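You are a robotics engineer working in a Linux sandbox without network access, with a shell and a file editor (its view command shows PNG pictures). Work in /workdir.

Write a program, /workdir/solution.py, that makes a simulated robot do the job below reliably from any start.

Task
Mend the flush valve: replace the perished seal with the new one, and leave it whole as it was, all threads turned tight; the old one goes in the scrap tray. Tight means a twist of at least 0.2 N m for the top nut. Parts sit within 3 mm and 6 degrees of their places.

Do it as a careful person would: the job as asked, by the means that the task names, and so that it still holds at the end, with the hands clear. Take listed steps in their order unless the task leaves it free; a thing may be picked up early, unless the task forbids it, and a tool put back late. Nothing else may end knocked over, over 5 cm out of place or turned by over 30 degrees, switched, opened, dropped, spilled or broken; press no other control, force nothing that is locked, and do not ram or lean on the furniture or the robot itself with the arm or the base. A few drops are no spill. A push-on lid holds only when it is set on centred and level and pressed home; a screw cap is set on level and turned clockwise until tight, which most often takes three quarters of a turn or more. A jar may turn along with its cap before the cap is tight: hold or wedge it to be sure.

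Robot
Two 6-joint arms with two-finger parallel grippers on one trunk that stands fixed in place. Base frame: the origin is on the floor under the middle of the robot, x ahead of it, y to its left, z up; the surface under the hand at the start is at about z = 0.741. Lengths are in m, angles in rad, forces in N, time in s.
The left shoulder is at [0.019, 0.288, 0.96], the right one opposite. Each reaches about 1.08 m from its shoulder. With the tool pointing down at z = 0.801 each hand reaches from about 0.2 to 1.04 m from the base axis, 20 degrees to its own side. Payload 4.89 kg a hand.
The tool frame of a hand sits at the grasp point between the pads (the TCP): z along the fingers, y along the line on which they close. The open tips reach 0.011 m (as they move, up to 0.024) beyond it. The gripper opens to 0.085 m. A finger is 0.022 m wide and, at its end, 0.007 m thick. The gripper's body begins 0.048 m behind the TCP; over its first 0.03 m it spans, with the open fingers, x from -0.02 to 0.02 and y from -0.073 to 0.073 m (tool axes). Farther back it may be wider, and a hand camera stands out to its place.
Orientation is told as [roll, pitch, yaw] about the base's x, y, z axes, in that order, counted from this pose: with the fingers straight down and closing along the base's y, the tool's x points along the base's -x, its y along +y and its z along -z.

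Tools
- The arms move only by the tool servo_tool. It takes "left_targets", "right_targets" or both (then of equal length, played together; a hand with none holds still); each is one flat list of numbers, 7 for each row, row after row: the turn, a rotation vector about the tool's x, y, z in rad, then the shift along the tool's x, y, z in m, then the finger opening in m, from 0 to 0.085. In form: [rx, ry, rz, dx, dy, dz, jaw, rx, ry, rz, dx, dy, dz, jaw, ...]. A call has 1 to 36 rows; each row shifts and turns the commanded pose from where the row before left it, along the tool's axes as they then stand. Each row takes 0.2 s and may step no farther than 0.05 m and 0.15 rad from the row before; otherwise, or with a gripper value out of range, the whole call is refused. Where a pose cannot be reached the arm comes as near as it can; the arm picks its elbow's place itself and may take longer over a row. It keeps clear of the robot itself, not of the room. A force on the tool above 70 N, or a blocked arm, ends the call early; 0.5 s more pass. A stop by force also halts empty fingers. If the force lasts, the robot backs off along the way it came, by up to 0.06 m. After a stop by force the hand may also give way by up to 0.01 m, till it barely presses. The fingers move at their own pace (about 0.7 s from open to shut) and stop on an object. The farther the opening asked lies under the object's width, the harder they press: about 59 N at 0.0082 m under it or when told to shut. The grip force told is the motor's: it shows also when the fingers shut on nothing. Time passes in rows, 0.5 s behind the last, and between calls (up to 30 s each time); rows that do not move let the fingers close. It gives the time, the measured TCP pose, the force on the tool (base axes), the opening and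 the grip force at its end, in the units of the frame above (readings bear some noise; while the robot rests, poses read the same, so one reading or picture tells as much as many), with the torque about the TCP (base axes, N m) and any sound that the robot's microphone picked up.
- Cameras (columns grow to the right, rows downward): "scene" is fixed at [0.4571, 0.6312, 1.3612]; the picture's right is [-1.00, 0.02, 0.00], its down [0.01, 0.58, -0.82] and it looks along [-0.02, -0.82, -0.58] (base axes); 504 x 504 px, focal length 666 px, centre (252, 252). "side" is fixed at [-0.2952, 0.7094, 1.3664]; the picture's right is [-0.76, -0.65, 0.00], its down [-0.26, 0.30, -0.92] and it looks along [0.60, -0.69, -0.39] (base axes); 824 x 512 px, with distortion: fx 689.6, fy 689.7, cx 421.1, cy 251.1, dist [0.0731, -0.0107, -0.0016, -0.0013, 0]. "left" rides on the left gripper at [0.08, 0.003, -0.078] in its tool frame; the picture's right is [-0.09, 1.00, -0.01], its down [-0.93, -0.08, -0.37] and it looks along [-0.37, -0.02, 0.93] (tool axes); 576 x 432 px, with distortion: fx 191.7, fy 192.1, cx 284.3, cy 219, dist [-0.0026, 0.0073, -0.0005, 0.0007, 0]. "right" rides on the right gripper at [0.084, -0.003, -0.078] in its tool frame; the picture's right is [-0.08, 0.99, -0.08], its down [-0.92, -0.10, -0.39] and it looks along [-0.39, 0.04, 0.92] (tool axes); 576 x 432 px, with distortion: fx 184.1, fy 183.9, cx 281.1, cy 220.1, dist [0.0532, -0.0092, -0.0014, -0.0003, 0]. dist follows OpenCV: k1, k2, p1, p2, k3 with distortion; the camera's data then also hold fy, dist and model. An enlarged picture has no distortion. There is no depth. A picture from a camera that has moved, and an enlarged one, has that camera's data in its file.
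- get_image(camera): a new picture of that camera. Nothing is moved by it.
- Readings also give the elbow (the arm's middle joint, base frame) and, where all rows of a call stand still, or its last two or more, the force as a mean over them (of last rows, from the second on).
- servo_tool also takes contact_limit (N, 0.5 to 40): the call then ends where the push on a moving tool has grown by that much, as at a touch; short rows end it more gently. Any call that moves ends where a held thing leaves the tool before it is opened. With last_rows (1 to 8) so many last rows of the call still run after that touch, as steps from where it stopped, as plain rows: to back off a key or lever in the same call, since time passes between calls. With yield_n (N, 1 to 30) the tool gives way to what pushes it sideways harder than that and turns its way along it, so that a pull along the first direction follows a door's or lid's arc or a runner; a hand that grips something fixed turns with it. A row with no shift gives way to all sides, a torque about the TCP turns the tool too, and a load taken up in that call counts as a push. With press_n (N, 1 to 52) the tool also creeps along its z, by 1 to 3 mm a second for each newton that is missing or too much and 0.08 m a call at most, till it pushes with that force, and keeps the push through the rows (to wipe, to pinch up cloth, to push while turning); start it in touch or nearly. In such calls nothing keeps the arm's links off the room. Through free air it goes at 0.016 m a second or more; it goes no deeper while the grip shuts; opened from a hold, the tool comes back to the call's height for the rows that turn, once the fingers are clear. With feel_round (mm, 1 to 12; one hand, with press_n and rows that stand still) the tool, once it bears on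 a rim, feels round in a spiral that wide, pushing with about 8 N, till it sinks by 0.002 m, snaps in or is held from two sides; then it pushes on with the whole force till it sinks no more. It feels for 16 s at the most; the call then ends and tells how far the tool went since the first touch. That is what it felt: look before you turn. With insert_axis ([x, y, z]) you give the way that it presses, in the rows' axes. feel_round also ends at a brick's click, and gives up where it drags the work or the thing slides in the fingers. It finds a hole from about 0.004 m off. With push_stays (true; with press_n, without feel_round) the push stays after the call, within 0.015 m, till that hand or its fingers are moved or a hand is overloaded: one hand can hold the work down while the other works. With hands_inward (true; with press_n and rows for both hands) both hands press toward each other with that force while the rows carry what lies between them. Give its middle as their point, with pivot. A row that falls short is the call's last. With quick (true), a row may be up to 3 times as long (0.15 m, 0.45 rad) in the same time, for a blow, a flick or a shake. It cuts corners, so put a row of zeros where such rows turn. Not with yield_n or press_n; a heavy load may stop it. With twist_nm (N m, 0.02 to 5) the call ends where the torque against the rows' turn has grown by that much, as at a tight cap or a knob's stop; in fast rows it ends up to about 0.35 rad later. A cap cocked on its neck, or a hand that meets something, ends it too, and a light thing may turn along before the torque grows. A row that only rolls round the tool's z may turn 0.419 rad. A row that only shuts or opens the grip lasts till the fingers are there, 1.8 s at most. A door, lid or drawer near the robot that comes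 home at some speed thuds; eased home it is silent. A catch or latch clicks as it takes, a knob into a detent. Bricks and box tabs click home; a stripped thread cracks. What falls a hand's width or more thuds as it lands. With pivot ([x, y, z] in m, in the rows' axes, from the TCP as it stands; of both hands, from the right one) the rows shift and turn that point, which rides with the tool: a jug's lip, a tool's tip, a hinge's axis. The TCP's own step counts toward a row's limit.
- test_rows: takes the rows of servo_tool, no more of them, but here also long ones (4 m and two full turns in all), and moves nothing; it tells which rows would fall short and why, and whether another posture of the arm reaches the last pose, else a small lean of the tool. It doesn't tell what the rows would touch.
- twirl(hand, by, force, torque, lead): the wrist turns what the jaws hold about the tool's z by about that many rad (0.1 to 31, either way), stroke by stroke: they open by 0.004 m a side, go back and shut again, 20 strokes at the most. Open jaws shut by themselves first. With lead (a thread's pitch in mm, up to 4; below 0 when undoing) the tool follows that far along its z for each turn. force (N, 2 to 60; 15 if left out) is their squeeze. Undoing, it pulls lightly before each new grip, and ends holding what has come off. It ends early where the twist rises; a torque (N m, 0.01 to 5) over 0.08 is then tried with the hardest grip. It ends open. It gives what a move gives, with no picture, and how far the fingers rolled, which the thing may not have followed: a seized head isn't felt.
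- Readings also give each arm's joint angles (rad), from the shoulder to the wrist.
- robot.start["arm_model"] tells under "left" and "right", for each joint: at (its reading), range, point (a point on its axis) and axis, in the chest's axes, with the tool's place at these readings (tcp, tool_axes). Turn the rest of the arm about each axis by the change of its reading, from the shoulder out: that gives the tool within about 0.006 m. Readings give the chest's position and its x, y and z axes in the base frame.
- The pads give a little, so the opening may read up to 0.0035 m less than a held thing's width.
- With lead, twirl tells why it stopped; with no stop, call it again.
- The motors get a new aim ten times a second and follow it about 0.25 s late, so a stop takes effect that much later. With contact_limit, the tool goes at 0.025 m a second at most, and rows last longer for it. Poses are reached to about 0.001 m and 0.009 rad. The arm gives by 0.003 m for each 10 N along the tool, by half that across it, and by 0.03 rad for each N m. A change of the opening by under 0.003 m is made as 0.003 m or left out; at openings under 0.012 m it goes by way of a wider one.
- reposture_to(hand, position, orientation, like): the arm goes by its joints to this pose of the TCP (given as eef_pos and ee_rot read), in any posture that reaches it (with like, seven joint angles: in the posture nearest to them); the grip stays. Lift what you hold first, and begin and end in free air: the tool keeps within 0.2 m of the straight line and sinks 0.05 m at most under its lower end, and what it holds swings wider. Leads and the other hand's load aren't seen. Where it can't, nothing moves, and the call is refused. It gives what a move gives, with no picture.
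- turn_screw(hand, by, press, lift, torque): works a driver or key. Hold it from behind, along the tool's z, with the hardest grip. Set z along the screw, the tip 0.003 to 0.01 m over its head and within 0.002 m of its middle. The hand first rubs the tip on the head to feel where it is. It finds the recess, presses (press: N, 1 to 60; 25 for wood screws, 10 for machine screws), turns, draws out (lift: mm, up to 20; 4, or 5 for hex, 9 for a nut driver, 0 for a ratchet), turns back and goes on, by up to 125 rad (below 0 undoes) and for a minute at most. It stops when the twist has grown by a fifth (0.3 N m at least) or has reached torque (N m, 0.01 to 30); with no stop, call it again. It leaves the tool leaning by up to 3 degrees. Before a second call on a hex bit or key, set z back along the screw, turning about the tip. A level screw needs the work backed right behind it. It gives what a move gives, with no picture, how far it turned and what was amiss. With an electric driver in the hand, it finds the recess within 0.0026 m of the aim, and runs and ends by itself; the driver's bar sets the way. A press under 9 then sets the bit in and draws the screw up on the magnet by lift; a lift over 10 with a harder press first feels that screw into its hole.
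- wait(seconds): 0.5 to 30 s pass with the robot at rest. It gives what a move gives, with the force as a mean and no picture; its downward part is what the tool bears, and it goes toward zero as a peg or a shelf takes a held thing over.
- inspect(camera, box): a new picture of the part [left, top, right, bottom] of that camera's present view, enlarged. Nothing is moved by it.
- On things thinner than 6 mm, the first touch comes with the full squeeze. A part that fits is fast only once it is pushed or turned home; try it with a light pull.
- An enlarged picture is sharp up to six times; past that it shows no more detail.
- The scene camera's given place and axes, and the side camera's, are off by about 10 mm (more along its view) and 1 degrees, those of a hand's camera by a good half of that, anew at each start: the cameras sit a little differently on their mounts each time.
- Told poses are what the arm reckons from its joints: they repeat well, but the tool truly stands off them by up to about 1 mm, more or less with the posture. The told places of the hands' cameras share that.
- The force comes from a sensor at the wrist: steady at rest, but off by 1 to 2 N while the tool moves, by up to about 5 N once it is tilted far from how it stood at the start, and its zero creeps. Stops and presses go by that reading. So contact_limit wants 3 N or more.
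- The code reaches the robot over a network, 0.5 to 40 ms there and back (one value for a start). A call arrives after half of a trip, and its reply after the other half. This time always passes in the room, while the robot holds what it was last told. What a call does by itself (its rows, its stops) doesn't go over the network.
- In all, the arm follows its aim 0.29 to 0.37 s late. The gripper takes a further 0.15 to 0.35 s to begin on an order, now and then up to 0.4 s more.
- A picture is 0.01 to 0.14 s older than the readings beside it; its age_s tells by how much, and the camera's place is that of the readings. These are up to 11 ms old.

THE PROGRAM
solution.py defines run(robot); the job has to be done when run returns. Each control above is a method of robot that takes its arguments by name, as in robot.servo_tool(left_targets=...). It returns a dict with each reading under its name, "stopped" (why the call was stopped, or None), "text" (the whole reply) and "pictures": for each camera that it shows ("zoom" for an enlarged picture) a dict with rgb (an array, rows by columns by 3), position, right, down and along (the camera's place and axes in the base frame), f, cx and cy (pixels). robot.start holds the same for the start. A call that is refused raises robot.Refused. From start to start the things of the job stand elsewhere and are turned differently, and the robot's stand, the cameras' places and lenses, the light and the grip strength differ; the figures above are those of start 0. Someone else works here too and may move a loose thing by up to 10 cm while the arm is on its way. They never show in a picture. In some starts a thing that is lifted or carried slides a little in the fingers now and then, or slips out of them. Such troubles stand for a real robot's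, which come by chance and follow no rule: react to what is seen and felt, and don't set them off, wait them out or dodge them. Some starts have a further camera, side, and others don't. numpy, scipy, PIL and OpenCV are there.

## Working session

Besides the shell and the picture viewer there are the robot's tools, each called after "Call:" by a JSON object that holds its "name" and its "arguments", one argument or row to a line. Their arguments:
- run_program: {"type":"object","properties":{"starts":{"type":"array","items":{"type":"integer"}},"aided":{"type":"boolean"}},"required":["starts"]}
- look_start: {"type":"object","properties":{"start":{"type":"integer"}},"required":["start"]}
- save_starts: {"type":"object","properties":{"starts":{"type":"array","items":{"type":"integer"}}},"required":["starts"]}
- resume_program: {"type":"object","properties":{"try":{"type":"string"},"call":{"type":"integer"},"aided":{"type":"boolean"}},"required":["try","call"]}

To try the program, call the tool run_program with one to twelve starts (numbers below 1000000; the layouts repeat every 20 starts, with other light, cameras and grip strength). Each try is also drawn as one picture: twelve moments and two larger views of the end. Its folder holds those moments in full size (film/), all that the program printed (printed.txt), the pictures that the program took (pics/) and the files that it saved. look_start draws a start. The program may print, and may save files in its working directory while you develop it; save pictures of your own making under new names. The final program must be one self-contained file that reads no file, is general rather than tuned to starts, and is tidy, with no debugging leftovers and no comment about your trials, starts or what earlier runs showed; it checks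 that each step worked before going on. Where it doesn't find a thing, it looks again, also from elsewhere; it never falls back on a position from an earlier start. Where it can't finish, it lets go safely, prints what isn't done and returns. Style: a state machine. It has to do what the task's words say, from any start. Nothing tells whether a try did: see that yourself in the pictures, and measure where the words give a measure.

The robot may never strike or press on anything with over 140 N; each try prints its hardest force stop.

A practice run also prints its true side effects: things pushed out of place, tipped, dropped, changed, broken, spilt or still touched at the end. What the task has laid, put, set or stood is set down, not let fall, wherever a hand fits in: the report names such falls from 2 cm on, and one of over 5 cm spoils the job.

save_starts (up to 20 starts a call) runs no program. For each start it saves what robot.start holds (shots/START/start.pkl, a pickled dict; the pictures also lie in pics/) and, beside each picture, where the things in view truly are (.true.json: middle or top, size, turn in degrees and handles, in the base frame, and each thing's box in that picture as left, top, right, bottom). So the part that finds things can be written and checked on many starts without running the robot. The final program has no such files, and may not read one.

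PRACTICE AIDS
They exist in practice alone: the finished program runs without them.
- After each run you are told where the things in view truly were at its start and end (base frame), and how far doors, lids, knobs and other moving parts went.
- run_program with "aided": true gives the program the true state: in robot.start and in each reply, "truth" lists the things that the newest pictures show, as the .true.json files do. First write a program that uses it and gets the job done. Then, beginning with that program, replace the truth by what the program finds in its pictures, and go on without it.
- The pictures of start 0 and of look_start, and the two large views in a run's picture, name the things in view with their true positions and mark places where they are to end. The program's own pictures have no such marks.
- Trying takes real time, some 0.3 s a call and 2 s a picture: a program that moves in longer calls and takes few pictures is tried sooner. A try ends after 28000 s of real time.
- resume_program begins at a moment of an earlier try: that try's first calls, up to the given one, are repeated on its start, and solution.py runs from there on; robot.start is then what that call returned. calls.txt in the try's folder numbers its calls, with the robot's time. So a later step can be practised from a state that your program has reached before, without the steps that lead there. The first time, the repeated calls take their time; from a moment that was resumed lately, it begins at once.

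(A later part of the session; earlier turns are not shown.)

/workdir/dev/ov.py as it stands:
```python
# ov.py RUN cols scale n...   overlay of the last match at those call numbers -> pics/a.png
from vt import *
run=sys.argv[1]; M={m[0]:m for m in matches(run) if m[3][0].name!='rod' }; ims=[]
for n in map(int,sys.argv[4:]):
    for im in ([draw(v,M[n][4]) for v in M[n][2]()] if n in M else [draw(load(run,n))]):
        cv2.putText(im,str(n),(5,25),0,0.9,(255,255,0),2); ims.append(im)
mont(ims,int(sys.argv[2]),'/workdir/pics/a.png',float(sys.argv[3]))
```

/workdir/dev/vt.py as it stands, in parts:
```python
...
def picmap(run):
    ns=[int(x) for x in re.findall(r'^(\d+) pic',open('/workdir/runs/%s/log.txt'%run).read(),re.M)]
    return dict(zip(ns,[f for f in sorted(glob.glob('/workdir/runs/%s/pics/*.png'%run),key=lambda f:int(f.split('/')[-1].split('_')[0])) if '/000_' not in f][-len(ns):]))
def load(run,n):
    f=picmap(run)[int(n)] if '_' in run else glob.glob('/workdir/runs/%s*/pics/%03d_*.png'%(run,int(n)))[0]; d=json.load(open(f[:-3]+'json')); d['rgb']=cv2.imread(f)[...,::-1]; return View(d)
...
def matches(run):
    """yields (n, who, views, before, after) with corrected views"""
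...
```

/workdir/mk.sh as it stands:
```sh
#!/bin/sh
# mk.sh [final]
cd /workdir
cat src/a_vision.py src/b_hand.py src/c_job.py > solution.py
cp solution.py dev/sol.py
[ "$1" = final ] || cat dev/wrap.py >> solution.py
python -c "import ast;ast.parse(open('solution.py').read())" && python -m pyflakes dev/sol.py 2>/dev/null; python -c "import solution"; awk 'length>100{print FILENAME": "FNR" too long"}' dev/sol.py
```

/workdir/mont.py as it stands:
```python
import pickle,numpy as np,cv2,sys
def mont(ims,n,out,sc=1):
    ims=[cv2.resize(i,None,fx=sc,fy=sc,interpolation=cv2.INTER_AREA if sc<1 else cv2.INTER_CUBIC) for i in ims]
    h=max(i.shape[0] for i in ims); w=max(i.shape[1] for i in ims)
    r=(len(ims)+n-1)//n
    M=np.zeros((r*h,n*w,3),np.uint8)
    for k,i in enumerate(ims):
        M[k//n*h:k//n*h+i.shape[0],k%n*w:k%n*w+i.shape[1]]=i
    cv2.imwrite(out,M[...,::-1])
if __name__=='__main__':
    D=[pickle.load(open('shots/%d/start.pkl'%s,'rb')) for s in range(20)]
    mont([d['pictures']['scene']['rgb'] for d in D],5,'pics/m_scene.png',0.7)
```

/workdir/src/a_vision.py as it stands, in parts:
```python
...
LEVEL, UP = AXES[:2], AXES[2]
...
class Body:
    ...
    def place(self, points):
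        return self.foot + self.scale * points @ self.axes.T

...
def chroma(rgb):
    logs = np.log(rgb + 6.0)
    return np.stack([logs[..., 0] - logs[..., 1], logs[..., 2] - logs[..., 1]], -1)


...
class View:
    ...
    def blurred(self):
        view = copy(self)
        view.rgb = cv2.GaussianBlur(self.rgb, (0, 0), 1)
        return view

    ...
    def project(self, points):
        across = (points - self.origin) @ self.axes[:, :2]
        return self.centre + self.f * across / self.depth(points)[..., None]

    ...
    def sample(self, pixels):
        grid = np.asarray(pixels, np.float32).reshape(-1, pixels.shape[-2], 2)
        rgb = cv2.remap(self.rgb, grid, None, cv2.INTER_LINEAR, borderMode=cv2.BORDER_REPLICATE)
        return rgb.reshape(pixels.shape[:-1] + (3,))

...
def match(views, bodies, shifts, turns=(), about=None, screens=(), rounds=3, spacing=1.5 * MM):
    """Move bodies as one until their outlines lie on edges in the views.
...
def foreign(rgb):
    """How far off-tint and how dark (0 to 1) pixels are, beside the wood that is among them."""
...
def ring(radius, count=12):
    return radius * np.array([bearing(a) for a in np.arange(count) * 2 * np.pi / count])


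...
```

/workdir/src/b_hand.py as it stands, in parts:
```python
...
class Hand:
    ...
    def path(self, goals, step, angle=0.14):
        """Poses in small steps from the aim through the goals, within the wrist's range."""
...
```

View /workdir/runs/017_start29/film.png

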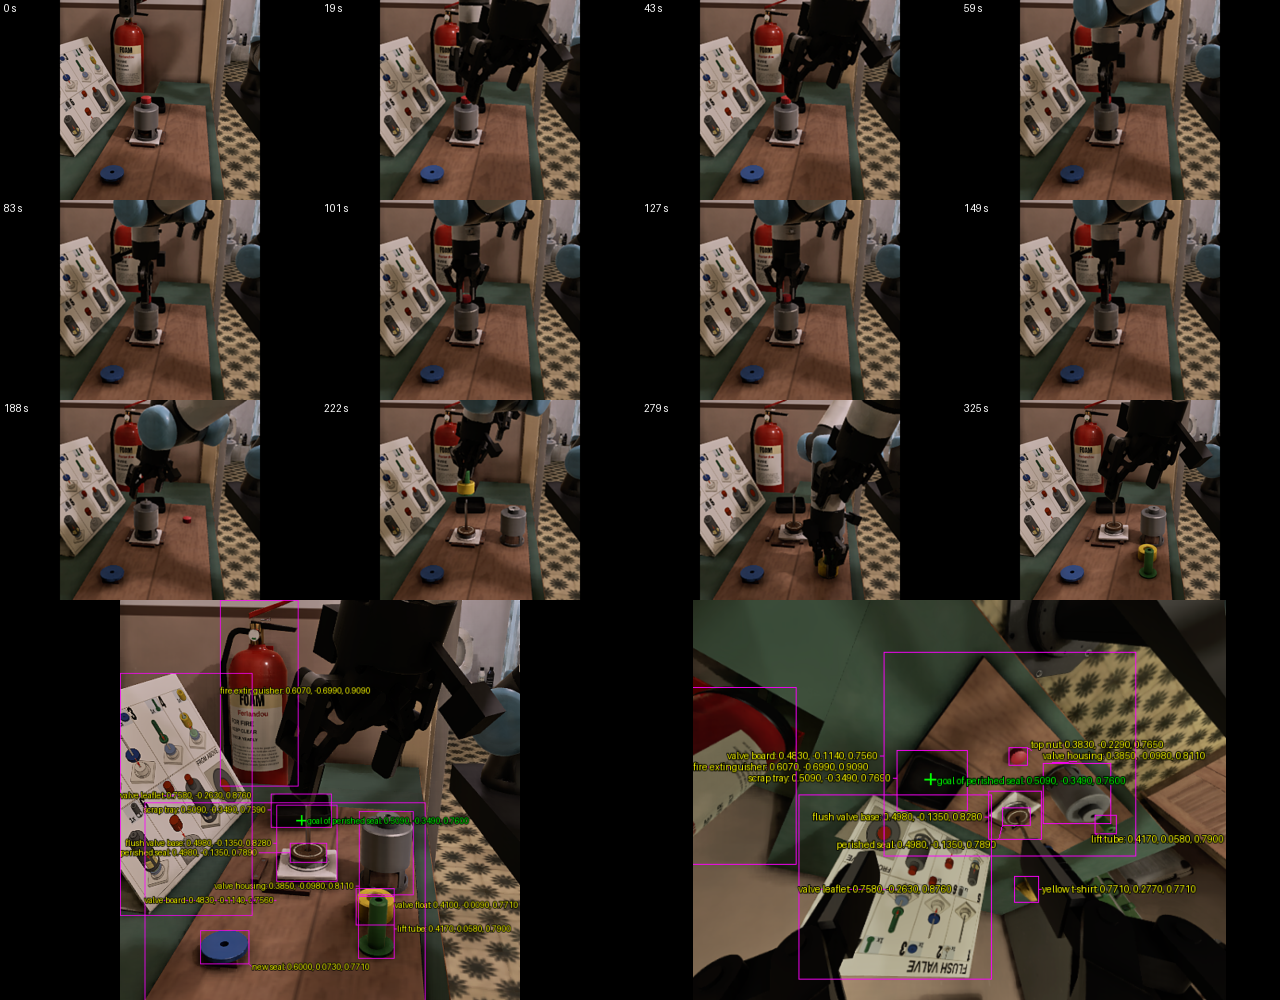

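```bash
cd /workdir && echo "-- 28"; awk '/== park_nut/{f=1} f' runs/017_start28/log.txt | grep -v " pic \w* *$" | sed 's/stopped in row.*measured one/LEFT/' | cut -c1-200 | head -24; grep " test " runs/017_start28/log.txt | cut -d' ' -f2- | sed 's/[0-9.]\+/N/g' | sort | uniq -c | sort -rn | head -4; echo "-- 35";  awk '/== start_seal/{f=1} f' runs/017_start35/log.txt | grep -v " pic \w* *$" | sed 's/stopped in row.*measured one/LEFT/' | grep -E "match|w seal|shut|==" | cut -c1-170 | head -32
cat > solution.py <<'E'
def run(robot):
    rows=[0,0,0,0.04,0,0.01,0.085]*10
    print(robot.test_rows(right_targets=rows)["text"])
    r=robot.servo_tool(right_targets=rows)
    print([k for k in r], r["stopped"]); print(r["text"])
E
```

```text
-- 28
== park_nut t156 real 398
110 l lift_off/lift t157 [425.2 -84.7 921.9] F[-0.6 0.7 -0.1] M0.01 g27.8  {top nut [425 -85 903] y131 t0}
111 l park/roll t159 [425.0 -84.7 922.4] F[0.0 0.7 -0.1] M0.00 g27.8  {top nut [425 -84 903] y-18 t0}
112 r make_room/stand_by t160 [325.5 -369.5 1019.4] F[-0.5 -0.5 -0.3] M0.00 g85.1 
114 l set_down/travel t162 [311.2 -201.0 905.9] F[-0.8 0.2 0.2] M0.02 g11.5 LEFT heard: thud {top nut [289 -224 771] y-42 t90}
!! SETBACK Setback('the left hand was stopped: LEFT')
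== recover t162 real 412
115 r attempt/recover t164 [325.5 -369.5 1019.4] F[-0.5 -0.2 0.1] M0.01 g85.1 
116 l attempt/recover t165 [311.2 -201.0 905.9] F[-0.8 0.1 0.2] M0.01 g11.5 
117 l let_go/set_jaw t166 [311.2 -200.9 905.9] F[-0.7 0.1 0.2] M0.01 g31.4 
118 l recover/stand_by t170 [335.6 218.7 1028.4] F[-1.8 -1.4 -0.3] M0.11 g31.4 
119 r let_go/set_jaw t171 [325.6 -369.4 1019.4] F[-0.6 0.0 0.1] M-0.01 g85.1 
== park_nut t171 real 420
120 r make_room/stand_by t171 [325.6 -369.4 1019.4] F[-0.7 0.0 0.0] M-0.02 g85.1 
122 l approach/travel t175 [308.8 -201.4 955.3] F[-0.3 -0.2 -0.2] M0.00 g44.8 
   match recognise nut sup 0.06 d[3.6 0.0 2.5] tilt 0.0 ERR[24.5 23.2 118.7] ttilt 90
   match recognise nut sup 0.05 d[3.5 -1.2 2.4] tilt 1.5 ERR[24.6 22.0 118.6] ttilt 90
125 l lookouts/travel t176 [272.1 -167.1 988.6] F[-1.1 -0.9 -0.7] M0.09 g44.8 
   match recognise nut sup 0.27 d[-2.7 -3.7 4.5] tilt 0.0 ERR[218.5 -284.4 0.3] ttilt 90
   match recognise nut sup 0.29 d[-3.8 -1.4 5.5] tilt 3.8 ERR[217.0 -282.4 1.3] ttilt 90
   match recognise nut sup 0.43 d[8.2 -8.5 -15.0] tilt 0.0 ERR[9.4 -9.2 -19.2] ttilt 90
   match recognise nut sup 0.37 d[-0.2 2.2 0.0] tilt 0.0 ERR[4.1 0.1 -4.2] ttilt 90
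   match recognise nut sup 0.49 d[6.7 -6.4 -6.7] tilt 20.8 ERR[6.5 -4.5 -11.4] ttilt 90
   match recognise nut sup 0.26 d[-5.5 -0.0 7.8] tilt 0.0 ERR[240.7 -280.7 3.7] ttilt 90
     36 test left hand would fall short: row N, N, N, N, N, N, N, N, N (row N: the arm would meet the other arm; short by N m and N rad; no clear postu
     12 test left hand would fall short: row N, N, N, N, N, N, N, N, N (row N: the arm would meet the other arm; short by N m and N rad; no clear postur
      4 test left hand would fall short: row N, N, N, N, N, N, N, N (row N: the arm would meet the other arm; short by N m and N rad; no clear posture re
      2 test left hand would fall short: row N, N, N, N, N, N, N, N (row N: the arm would meet the other arm; short by N m and N rad; no clear posture 
-- 35
== start_seal t276 real 696
   match recognise new seal sup 0.97 d[0.1 0.7 -0.9] tilt 0.0 ERR[0.0 0.2 0.3] ttilt 0
   match recognise new seal sup 0.90 d[0.1 0.2 -0.1] tilt 0.0 ERR[0.1 0.5 0.3] ttilt 0
207 l shut/set_jaw t286 [538.7 197.7 784.5] F[-1.3 -0.1 -1.5] M0.01 g54.5 
209 l offer/travel t289 [483.7 -8.6 925.6] F[-0.3 0.6 -1.8] M0.03 g38.5 LEFT heard: thud {ew seal [490 19 778] y94 t23}
== recover t289 real 718
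== start_seal t298 real 726
   match recognise new seal sup 0.00 d[-10.1 1.1 0.1] tilt 0.0 ERR[-12.5 -29.5 135.2] ttilt 23
   match recognise new seal sup 0.00 d[-6.5 4.3 -3.5] tilt 7.8 ERR[-8.6 -25.9 131.7] ttilt 23
   match recognise new seal sup 0.04 d[0.7 -3.1 -16.0] tilt 0.0 ERR[-1.0 -33.9 -12.1] ttilt 23
   match recognise new seal sup 0.02 d[0.5 2.2 0.0] tilt 0.0 ERR[-7.0 -25.8 3.9] ttilt 23
   match recognise new seal sup 0.00 d[-18.4 4.1 -7.3] tilt 0.0 ERR[-20.8 -26.5 127.9] ttilt 23
   match recognise new seal sup 0.00 d[-6.1 -8.2 1.9] tilt 32.9 ERR[-7.3 -39.9 136.6] ttilt 23
   match recognise new seal sup 0.54 d[2.7 2.6 -0.2] tilt 0.0 ERR[6.0 -3.1 -18.0] ttilt 23
   match recognise new seal sup 0.50 d[-0.1 0.1 0.0] tilt 0.0 ERR[5.8 -3.0 -17.8] ttilt 23
   match recognise new seal sup 1.00 d[-3.2 4.6 17.7] tilt 22.6 ERR[0.3 -0.0 -0.3] ttilt 23
   match recognise new seal sup 0.90 d[-0.4 -0.4 -0.2] tilt 22.6 ERR[-0.0 -0.4 -0.5] ttilt 23
   match recognise new seal sup 0.79 d[0.3 0.6 0.6] tilt 22.6 ERR[0.3 0.3 0.1] ttilt 23
233 l shut/set_jaw t314 [491.1 25.9 794.1] F[-1.2 0.8 0.3] M0.11 g54.8 
235 l offer/travel t318 [487.4 -12.3 921.7] F[0.3 0.1 0.1] M0.03 g54.8  {ew seal [487 -12 904] y143 t0}
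   match review_load new seal sup 1.00 d[-0.4 -0.2 0.2] tilt 0.2 ERR[0.5 -0.1 0.6] ttilt 0
   match track_base plate sup 0.98 d[0.3 -0.0 0.0] tilt 0.0 ERR[-0.5 0.2 0.3] ttilt 0
   match track_base rod end sup 1.00 d[0.5 0.4 0.0] tilt 0.0 ERR[0.1 0.6 0.3] ttilt 0
239 l offer/settle t321 [489.0 -11.3 911.0] F[-0.2 0.1 0.3] M0.00 g54.8  {ew seal [489 -11 894] y143 t0}
240 l start_seal/feel t323 [489.2 -11.6 901.9] F[-0.3 0.4 0.9] M0.01 g54.8 TOUCH {ew seal [489 -12 884] y143 t0}
241 l slide_seal/lift t324 [489.2 -12.0 898.2] F[-1.6 0.5 10.6] M0.02 g54.8  {ew seal [489 -12 881] y143 t0}
242 l slide_seal/lift t326 [489.3 -12.0 889.7] F[-1.3 1.1 10.6] M0.01 g54.8  {ew seal [489 -12 872] y143 t0}
243 l slide_seal/lift t327 [489.2 -12.1 883.8] F[-1.2 1.0 10.5] M0.01 g54.8  {ew seal [489 -12 866] y143 t0}
244 l slide_seal/lift t328 [489.3 -12.2 881.3] F[-1.3 1.4 10.6] M0.00 g54.8  {ew seal [489 -12 864] y143 t0}
245 l slide_seal/lift t330 [489.3 -12.3 878.4] F[-1.6 1.7 10.5] M0.01 g54.8  {ew seal [489 -12 861] y143 t0}
== seat_seal t334 real 807
   match recognise new seal sup 0.95 d[-0.1 -0.2 -0.0] tilt 0.0 ERR[0.1 0.2 0.3] ttilt 0
```

Call:
{"name": "run_program", "arguments": {
  "starts": [0],
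  "aided": true
}}

```text
start 0: the program ran to its end; ended at 3 s after 2 calls; force stops 0; side effects: none; picture: runs/018_start0/film.png
truly, at the start (base frame, m): new seal middle [0.483, 0.136, 0.767], turned -55.0 degrees; lift tube middle [0.443, -0.064, 0.811], turned -89.0 degrees; valve float middle [0.443, -0.064, 0.797], turned -89.0 degrees; valve housing middle [0.443, -0.064, 0.812], turned -89.0 degrees; top nut middle [0.443, -0.064, 0.873], turned 70.0 degrees; perished seal middle [0.443, -0.064, 0.776], turned -89.0 degrees; scrap top [0.452, -0.252, 0.757], turned -71.0 degrees; scrap tray middle [0.452, -0.252, 0.766], turned -71.0 degrees; valve leaflet middle [0.777, -0.138, 0.874], turned -72.0 degrees; fire extinguisher middle [0.631, -0.616, 0.908], turned -179.0 degrees; flush valve base middle [0.443, -0.064, 0.813], turned -89.0 degrees; yellow t-shirt middle [0.62, 0.372, 0.769], its own corners (two of the hem, then the upper outer ends) [[0.557, 0.389, 0.743], [0.587, 0.302, 0.743], [0.618, 0.276, 0.742], [0.575, 0.454, 0.742]], the middle of its top edge [0.72, 0.352, 0.743], 20% lying open; valve board middle [0.405, -0.065, 0.753], turned -89.0 degrees
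truly, at the end (base frame, m): new seal middle [0.483, 0.136, 0.767], turned -55.0 degrees; lift tube middle [0.443, -0.064, 0.811], turned -89.0 degrees; valve float middle [0.443, -0.064, 0.797], turned -89.0 degrees; valve housing middle [0.443, -0.064, 0.812], turned -89.0 degrees; top nut middle [0.443, -0.064, 0.873], turned 70.0 degrees; perished seal middle [0.443, -0.064, 0.776], turned -89.0 degrees; scrap top [0.452, -0.252, 0.757], turned -71.0 degrees; scrap tray middle [0.452, -0.252, 0.766], turned -71.0 degrees; valve board middle [0.405, -0.065, 0.753], turned -89.0 degrees; flush valve base middle [0.443, -0.064, 0.813], turned -89.0 degrees; yellow t-shirt middle [0.62, 0.372, 0.769], its own corners (two of the hem, then the upper outer ends) [[0.557, 0.389, 0.743], [0.587, 0.302, 0.743], [0.618, 0.276, 0.742], [0.575, 0.454, 0.742]], the middle of its top edge [0.72, 0.352, 0.743], 20% lying open
right hand would fall short: row 10 (row 10: the arm would meet the robot's body; short by 0.013 m and 0.0 rad; no clear posture reaches the last pose from here; it does with the tool turned by [-0.262, 0.0, 0.0] rad about the base axes)
['stopped', 'text', 'clock', 'left_eef_pos', 'left_ee_rot', 'left_wrist_force', 'left_wrist_torque', 'left_finger_gap', 'left_finger_force', 'left_joint angles', 'left_elbow', 'right_eef_pos', 'right_ee_rot', 'right_wrist_force', 'right_wrist_torque', 'right_finger_gap', 'right_finger_force', 'right_joint angles', 'right_elbow', 'right hand out of reach, approached as far as the arm can', "right joints allow a turn about the tool's z of", 'chest position', 'chest axes', 'truth', 'pictures'] None
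clock: 2.8
left_eef_pos: [0.5459, 0.1271, 1.1305]
left_ee_rot: [0.0, 0.0, 0.0]
left_wrist_force: [-0.3, -0.4, 0.0]
left_wrist_torque: [0.04, -0.05, 0.01]
left_finger_gap: 0.0851
left_finger_force: 0.0
left_joint angles: [0.304, 0.14, 0.0, 1.452, 1.592, 1.571, 0.304]
left_elbow: [0.115, 0.3958, 1.3808]
right_eef_pos: [0.168, -0.3, 1.0009]
right_ee_rot: [0.0, -0.004, 0.0]
right_wrist_force: [-0.1, 0.6, -0.1]
right_wrist_torque: [-0.08, -0.01, -0.02]
right_finger_gap: 0.0851
right_finger_force: 0.1
right_joint angles: [-0.141, -1.147, 0.0, 2.44, 1.297, 1.571, -0.141]
right_elbow: [-0.3221, -0.359, 1.135]
right hand out of reach, approached as far as the arm can: row 10 (row 10: the arm would meet the robot's body; short by 0.013 m and 0.0 rad)
right joints allow a turn about the tool's z of: [0.175, 0.0]
chest position: [-0.0, 0.0001, 0.96]
chest axes: [[1.0, -0.0001, 0.0], [0.0001, 1.0, 0.0], [0.0, 0.0, 1.0]]
```

```bash
cd /workdir && ./mk.sh && cd dev && cat > col.py <<'E'
from vt import *
import os
from multiprocessing import Pool
def face(v,b):
    rgb=np.median(v.sample(v.project(b.place(np.vstack([ring(0.022,24),ring(0.014,24)])+0.006*UP))),0)
    return np.r_[rgb,chroma(rgb),rgb.mean()/np.median(v.rgb.mean(-1))]
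def f(run):
    out=[]
    for n,who,views,a,b in matches(run):
        if b[0].name=='old seal' and n not in [o[1] for o in out]: out.append((run[9:],n,face(views()[0],b[0])))
    return out
if __name__=='__main__':
    R=Pool(4).map(f,[os.path.basename(r) for r in sorted(glob.glob('/workdir/runs/01[567]*'))])
    for k in range(5):
        A=np.array([r[k][2] for r in R if len(r)==5]); print(k,len(A),'min',A.min(0),'max',A.max(0))
    for r in R:
        if len(r)>6:
            for x in r[:9]: print(x)
E
python col.py; python ov.py 017_start32 4 0.42 141 176 177 180; cp ../pics/a.png ../pics/b.png; grep -A1 -E "^1[23][0-9] pic" ../runs/017_start28/log.txt | grep -B1 "ERR\[-\?[0-9]\.[0-9] " | grep pic | head -3; python ov.py 017_start28 3 0.5 126 128 132
```

```text
0 27 min [27.5  16.15  6.8   0.27 -0.95  0.3 ] max [76.06 43.75 29.24  0.64 -0.26  0.61]
1 27 min [23.9  14.48  6.23  0.28 -0.96  0.37] max [62.23 40.18 24.98  0.62 -0.23  0.77]
2 27 min [15.73  7.84  4.03  0.29 -0.89  1.17] max [56.01 40.24 20.52  0.73 -0.24  2.73]
3 27 min [47.73 30.1  14.67  0.12 -0.7   2.4 ] max [135.08 106.22  82.18   0.62  -0.15   7.41]
4 27 min [51.87 31.21 15.54  0.14 -0.75  2.62] max [136.56 110.11  79.1    0.63  -0.17   7.69]
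('29', 184, array([82.47, 60.76, 44.44,  0.28, -0.28,  1.03], dtype=float32))
('29', 188, array([67.69, 43.23, 28.88,  0.4 , -0.34,  0.7 ], dtype=float32))
('29', 189, array([78.52, 53.83, 39.35,  0.35, -0.28,  0.88], dtype=float32))
('29', 190, array([39.39, 54.15, 21.12, -0.28, -0.8 ,  0.76], dtype=float32))
('29', 194, array([58.15, 80.31, 33.65, -0.3 , -0.78,  0.76], dtype=float32))
('29', 198, array([156.84, 129.71,  45.42,   0.18,  -0.97,   1.5 ], dtype=float32))
('29', 199, array([ 85.02, 121.98,  50.24,  -0.34,  -0.82,   1.02], dtype=float32))
('29', 203, array([69.3 , 82.6 , 33.83, -0.16, -0.8 ,  0.91], dtype=float32))
('29', 207, array([51.91, 71.68, 28.14, -0.29, -0.82,  0.85], dtype=float32))
('32', 141, array([57.33, 30.2 ,  9.38,  0.56, -0.86,  0.46], dtype=float32))
('32', 145, array([52.32, 28.2 ,  8.98,  0.53, -0.83,  0.63], dtype=float32))
('32', 173, array([116.7 ,  74.59,  43.57,   0.42,  -0.49,   1.18], dtype=float32))
('32', 177, array([184.16, 160.1 , 136.77,   0.14,  -0.15,   2.19], dtype=float32))
('32', 180, array([121.61,  99.95,  77.52,   0.19,  -0.24,   1.17], dtype=float32))
('32', 184, array([174.02, 151.46, 129.43,   0.13,  -0.15,   2.24], dtype=float32))
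('32', 187, array([121.25, 100.8 ,  75.84,   0.18,  -0.27,   1.14], dtype=float32))
('32', 191, array([193.86, 169.16, 145.75,   0.13,  -0.14,   2.2 ], dtype=float32))
('32', 194, array([117.62,  96.77,  74.41,   0.18,  -0.25,   1.17], dtype=float32))
128 pic left
135 pic left
139 pic leftTraceback (most recent call last):
  File "/workdir/dev/ov.py", line 5, in <module>
    for im in ([draw(v,M[n][4]) for v in M[n][2]()] if n in M else [draw(load(run,n))]):
                                                                         ~~~~^^^^^^^
  File "/workdir/dev/vt.py", line 12, in load
    f=picmap(run)[int(n)] if '_' in run else glob.glob('/workdir/runs/%s*/pics/%03d_*.png'%(run,int(n)))[0]; d=json.load(open(f[:-3]+'json')); d['rgb']=cv2.imread(f)[...,::-1]; return View(d)
      ~~~~~~~~~~~^^^^^^^^
KeyError: 132
```

View /workdir/pics/b.png

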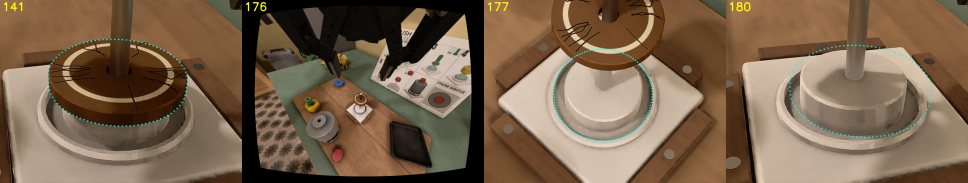

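View /workdir/pics/a.png

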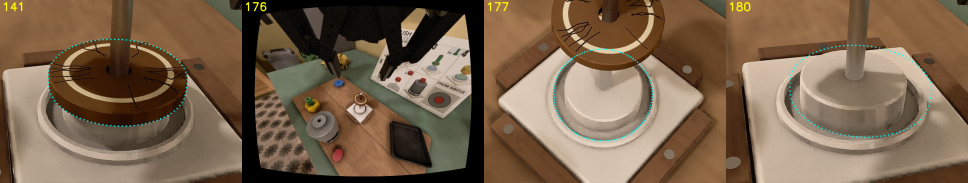

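```bash
cd /workdir/dev && python ov.py 017_start28 4 0.5 128 135 139 $(grep -A1 -E "^1[4-9][0-9] pic" ../runs/017_start28/log.txt | grep -B1 "ERR\[-\?[0-9]\.[0-9] " | grep pic | cut -d' ' -f1 | sed -n 2p)
```

```text
(no output)
```

View /workdir/pics/a.png

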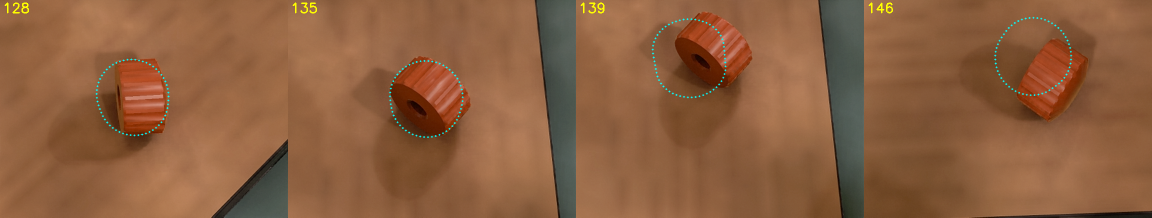

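```bash
cd /workdir/dev && cat > col2.py <<'E'
from vt import *
import os
from multiprocessing import Pool
def f(run):
    out=[];holes=[]
    pics=sorted(picmap(run)); last=None
    for n,who,views,a,b in matches(run):
        if b[0].name=='old seal' and who in('recognise',): last=(n,b[0])
        if b[0].name=='nut' and who=='recognise' and '28' not in run:
            v=views()[0]; m,fc=(v.sample(v.project(b[0].place(ring(r)+0.018*UP))).mean(-1) for r in (0.002,0.009)); holes.append((np.percentile(m,30)/np.percentile(fc,30),match([v],b,LEVEL*0.001,rounds=1).support))
    if last and 'inspect' in open('/workdir/runs/%s/log.txt'%run).read():
        n,b=last; v=load(run,pics[pics.index(n)-1]).blurred()
        pts=np.vstack([b.place(np.vstack([ring(0.0085,4),ring(0.02,8),ring(0.024,8)])+0.006*UP), b.foot+np.array([-0.08,0.1,0])+ring(0.02,30), b.foot+np.array([-0.08,0.1,0])+ring(0.01,30)])
        rgb=v.sample(v.project(pts)); like=np.maximum(*foreign(rgb))
        out=(run[9:],round(float(like[:12].mean()),2),np.round(np.log(np.median(rgb[12:20],0)+6)-np.log(np.median(rgb[20:],0)+6),2).tolist())
    return out,holes
if __name__=='__main__':
    R=Pool(4).map(f,[os.path.basename(r) for r in sorted(glob.glob('/workdir/runs/01[567]*'))])
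    print([(o[0],o[1],[round(x,2) for x in o[2]]) for o,_ in R if o]); H=np.array(sum([h for _,h in R],[])); H=H[H[:,1]>0.7,0]; print(len(H),np.sort(H)[:10],H.max())
E
python col2.py
```

```text
[('11', 0.6, [-0.76, -0.78, -1.0]), ('13', 0.58, [-0.39, -0.29, -0.09]), ('14', 0.32, [-0.11, 0.04, 0.17]), ('3', 1.0, [-0.05, 0.05, 0.64]), ('4', 0.83, [-0.32, -0.28, -0.02]), ('5', 0.47, [-0.79, -0.87, -1.13]), ('6', 0.96, [-0.4, -0.43, -0.16]), ('7', 0.41, [-0.42, -0.33, -0.2]), ('9', 0.84, [-0.54, -0.43, -0.54]), ('17', 0.83, [-0.63, -0.74, -0.57]), ('19', 0.62, [-0.4, -0.28, -0.12]), ('20', 0.66, [-1.12, -1.27, -1.1]), ('22', 0.58, [-0.45, -0.42, -0.17]), ('24', 0.94, [-0.33, -0.33, -0.03]), ('25', 0.64, [-0.43, -0.38, -0.16]), ('26', 0.45, [-0.63, -0.67, -0.69]), ('30', 0.57, [-0.25, -0.15, 0.05]), ('35', 0.83, [-0.46, -0.58, -0.39]), ('21', 0.42, [-0.87, -0.85, -0.83]), ('23', 1.0, [-0.53, -0.57, -0.15]), ('24', 0.94, [-0.34, -0.3, 0.0]), ('27', 0.31, [-0.31, -0.23, -0.07]), ('31', 0.32, [-0.51, -0.45, -0.46]), ('33', 0.88, [-0.3, -0.32, -0.1]), ('34', 1.0, [-0.15, 0.0, 0.46]), ('35', 0.87, [-0.49, -0.62, -0.46]), ('36', 0.47, [-0.48, -0.45, -0.52])]
275 [0.89 0.89 0.9  0.9  0.9  0.9  0.91 0.91 0.91 0.91] 1.1490478515625
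```

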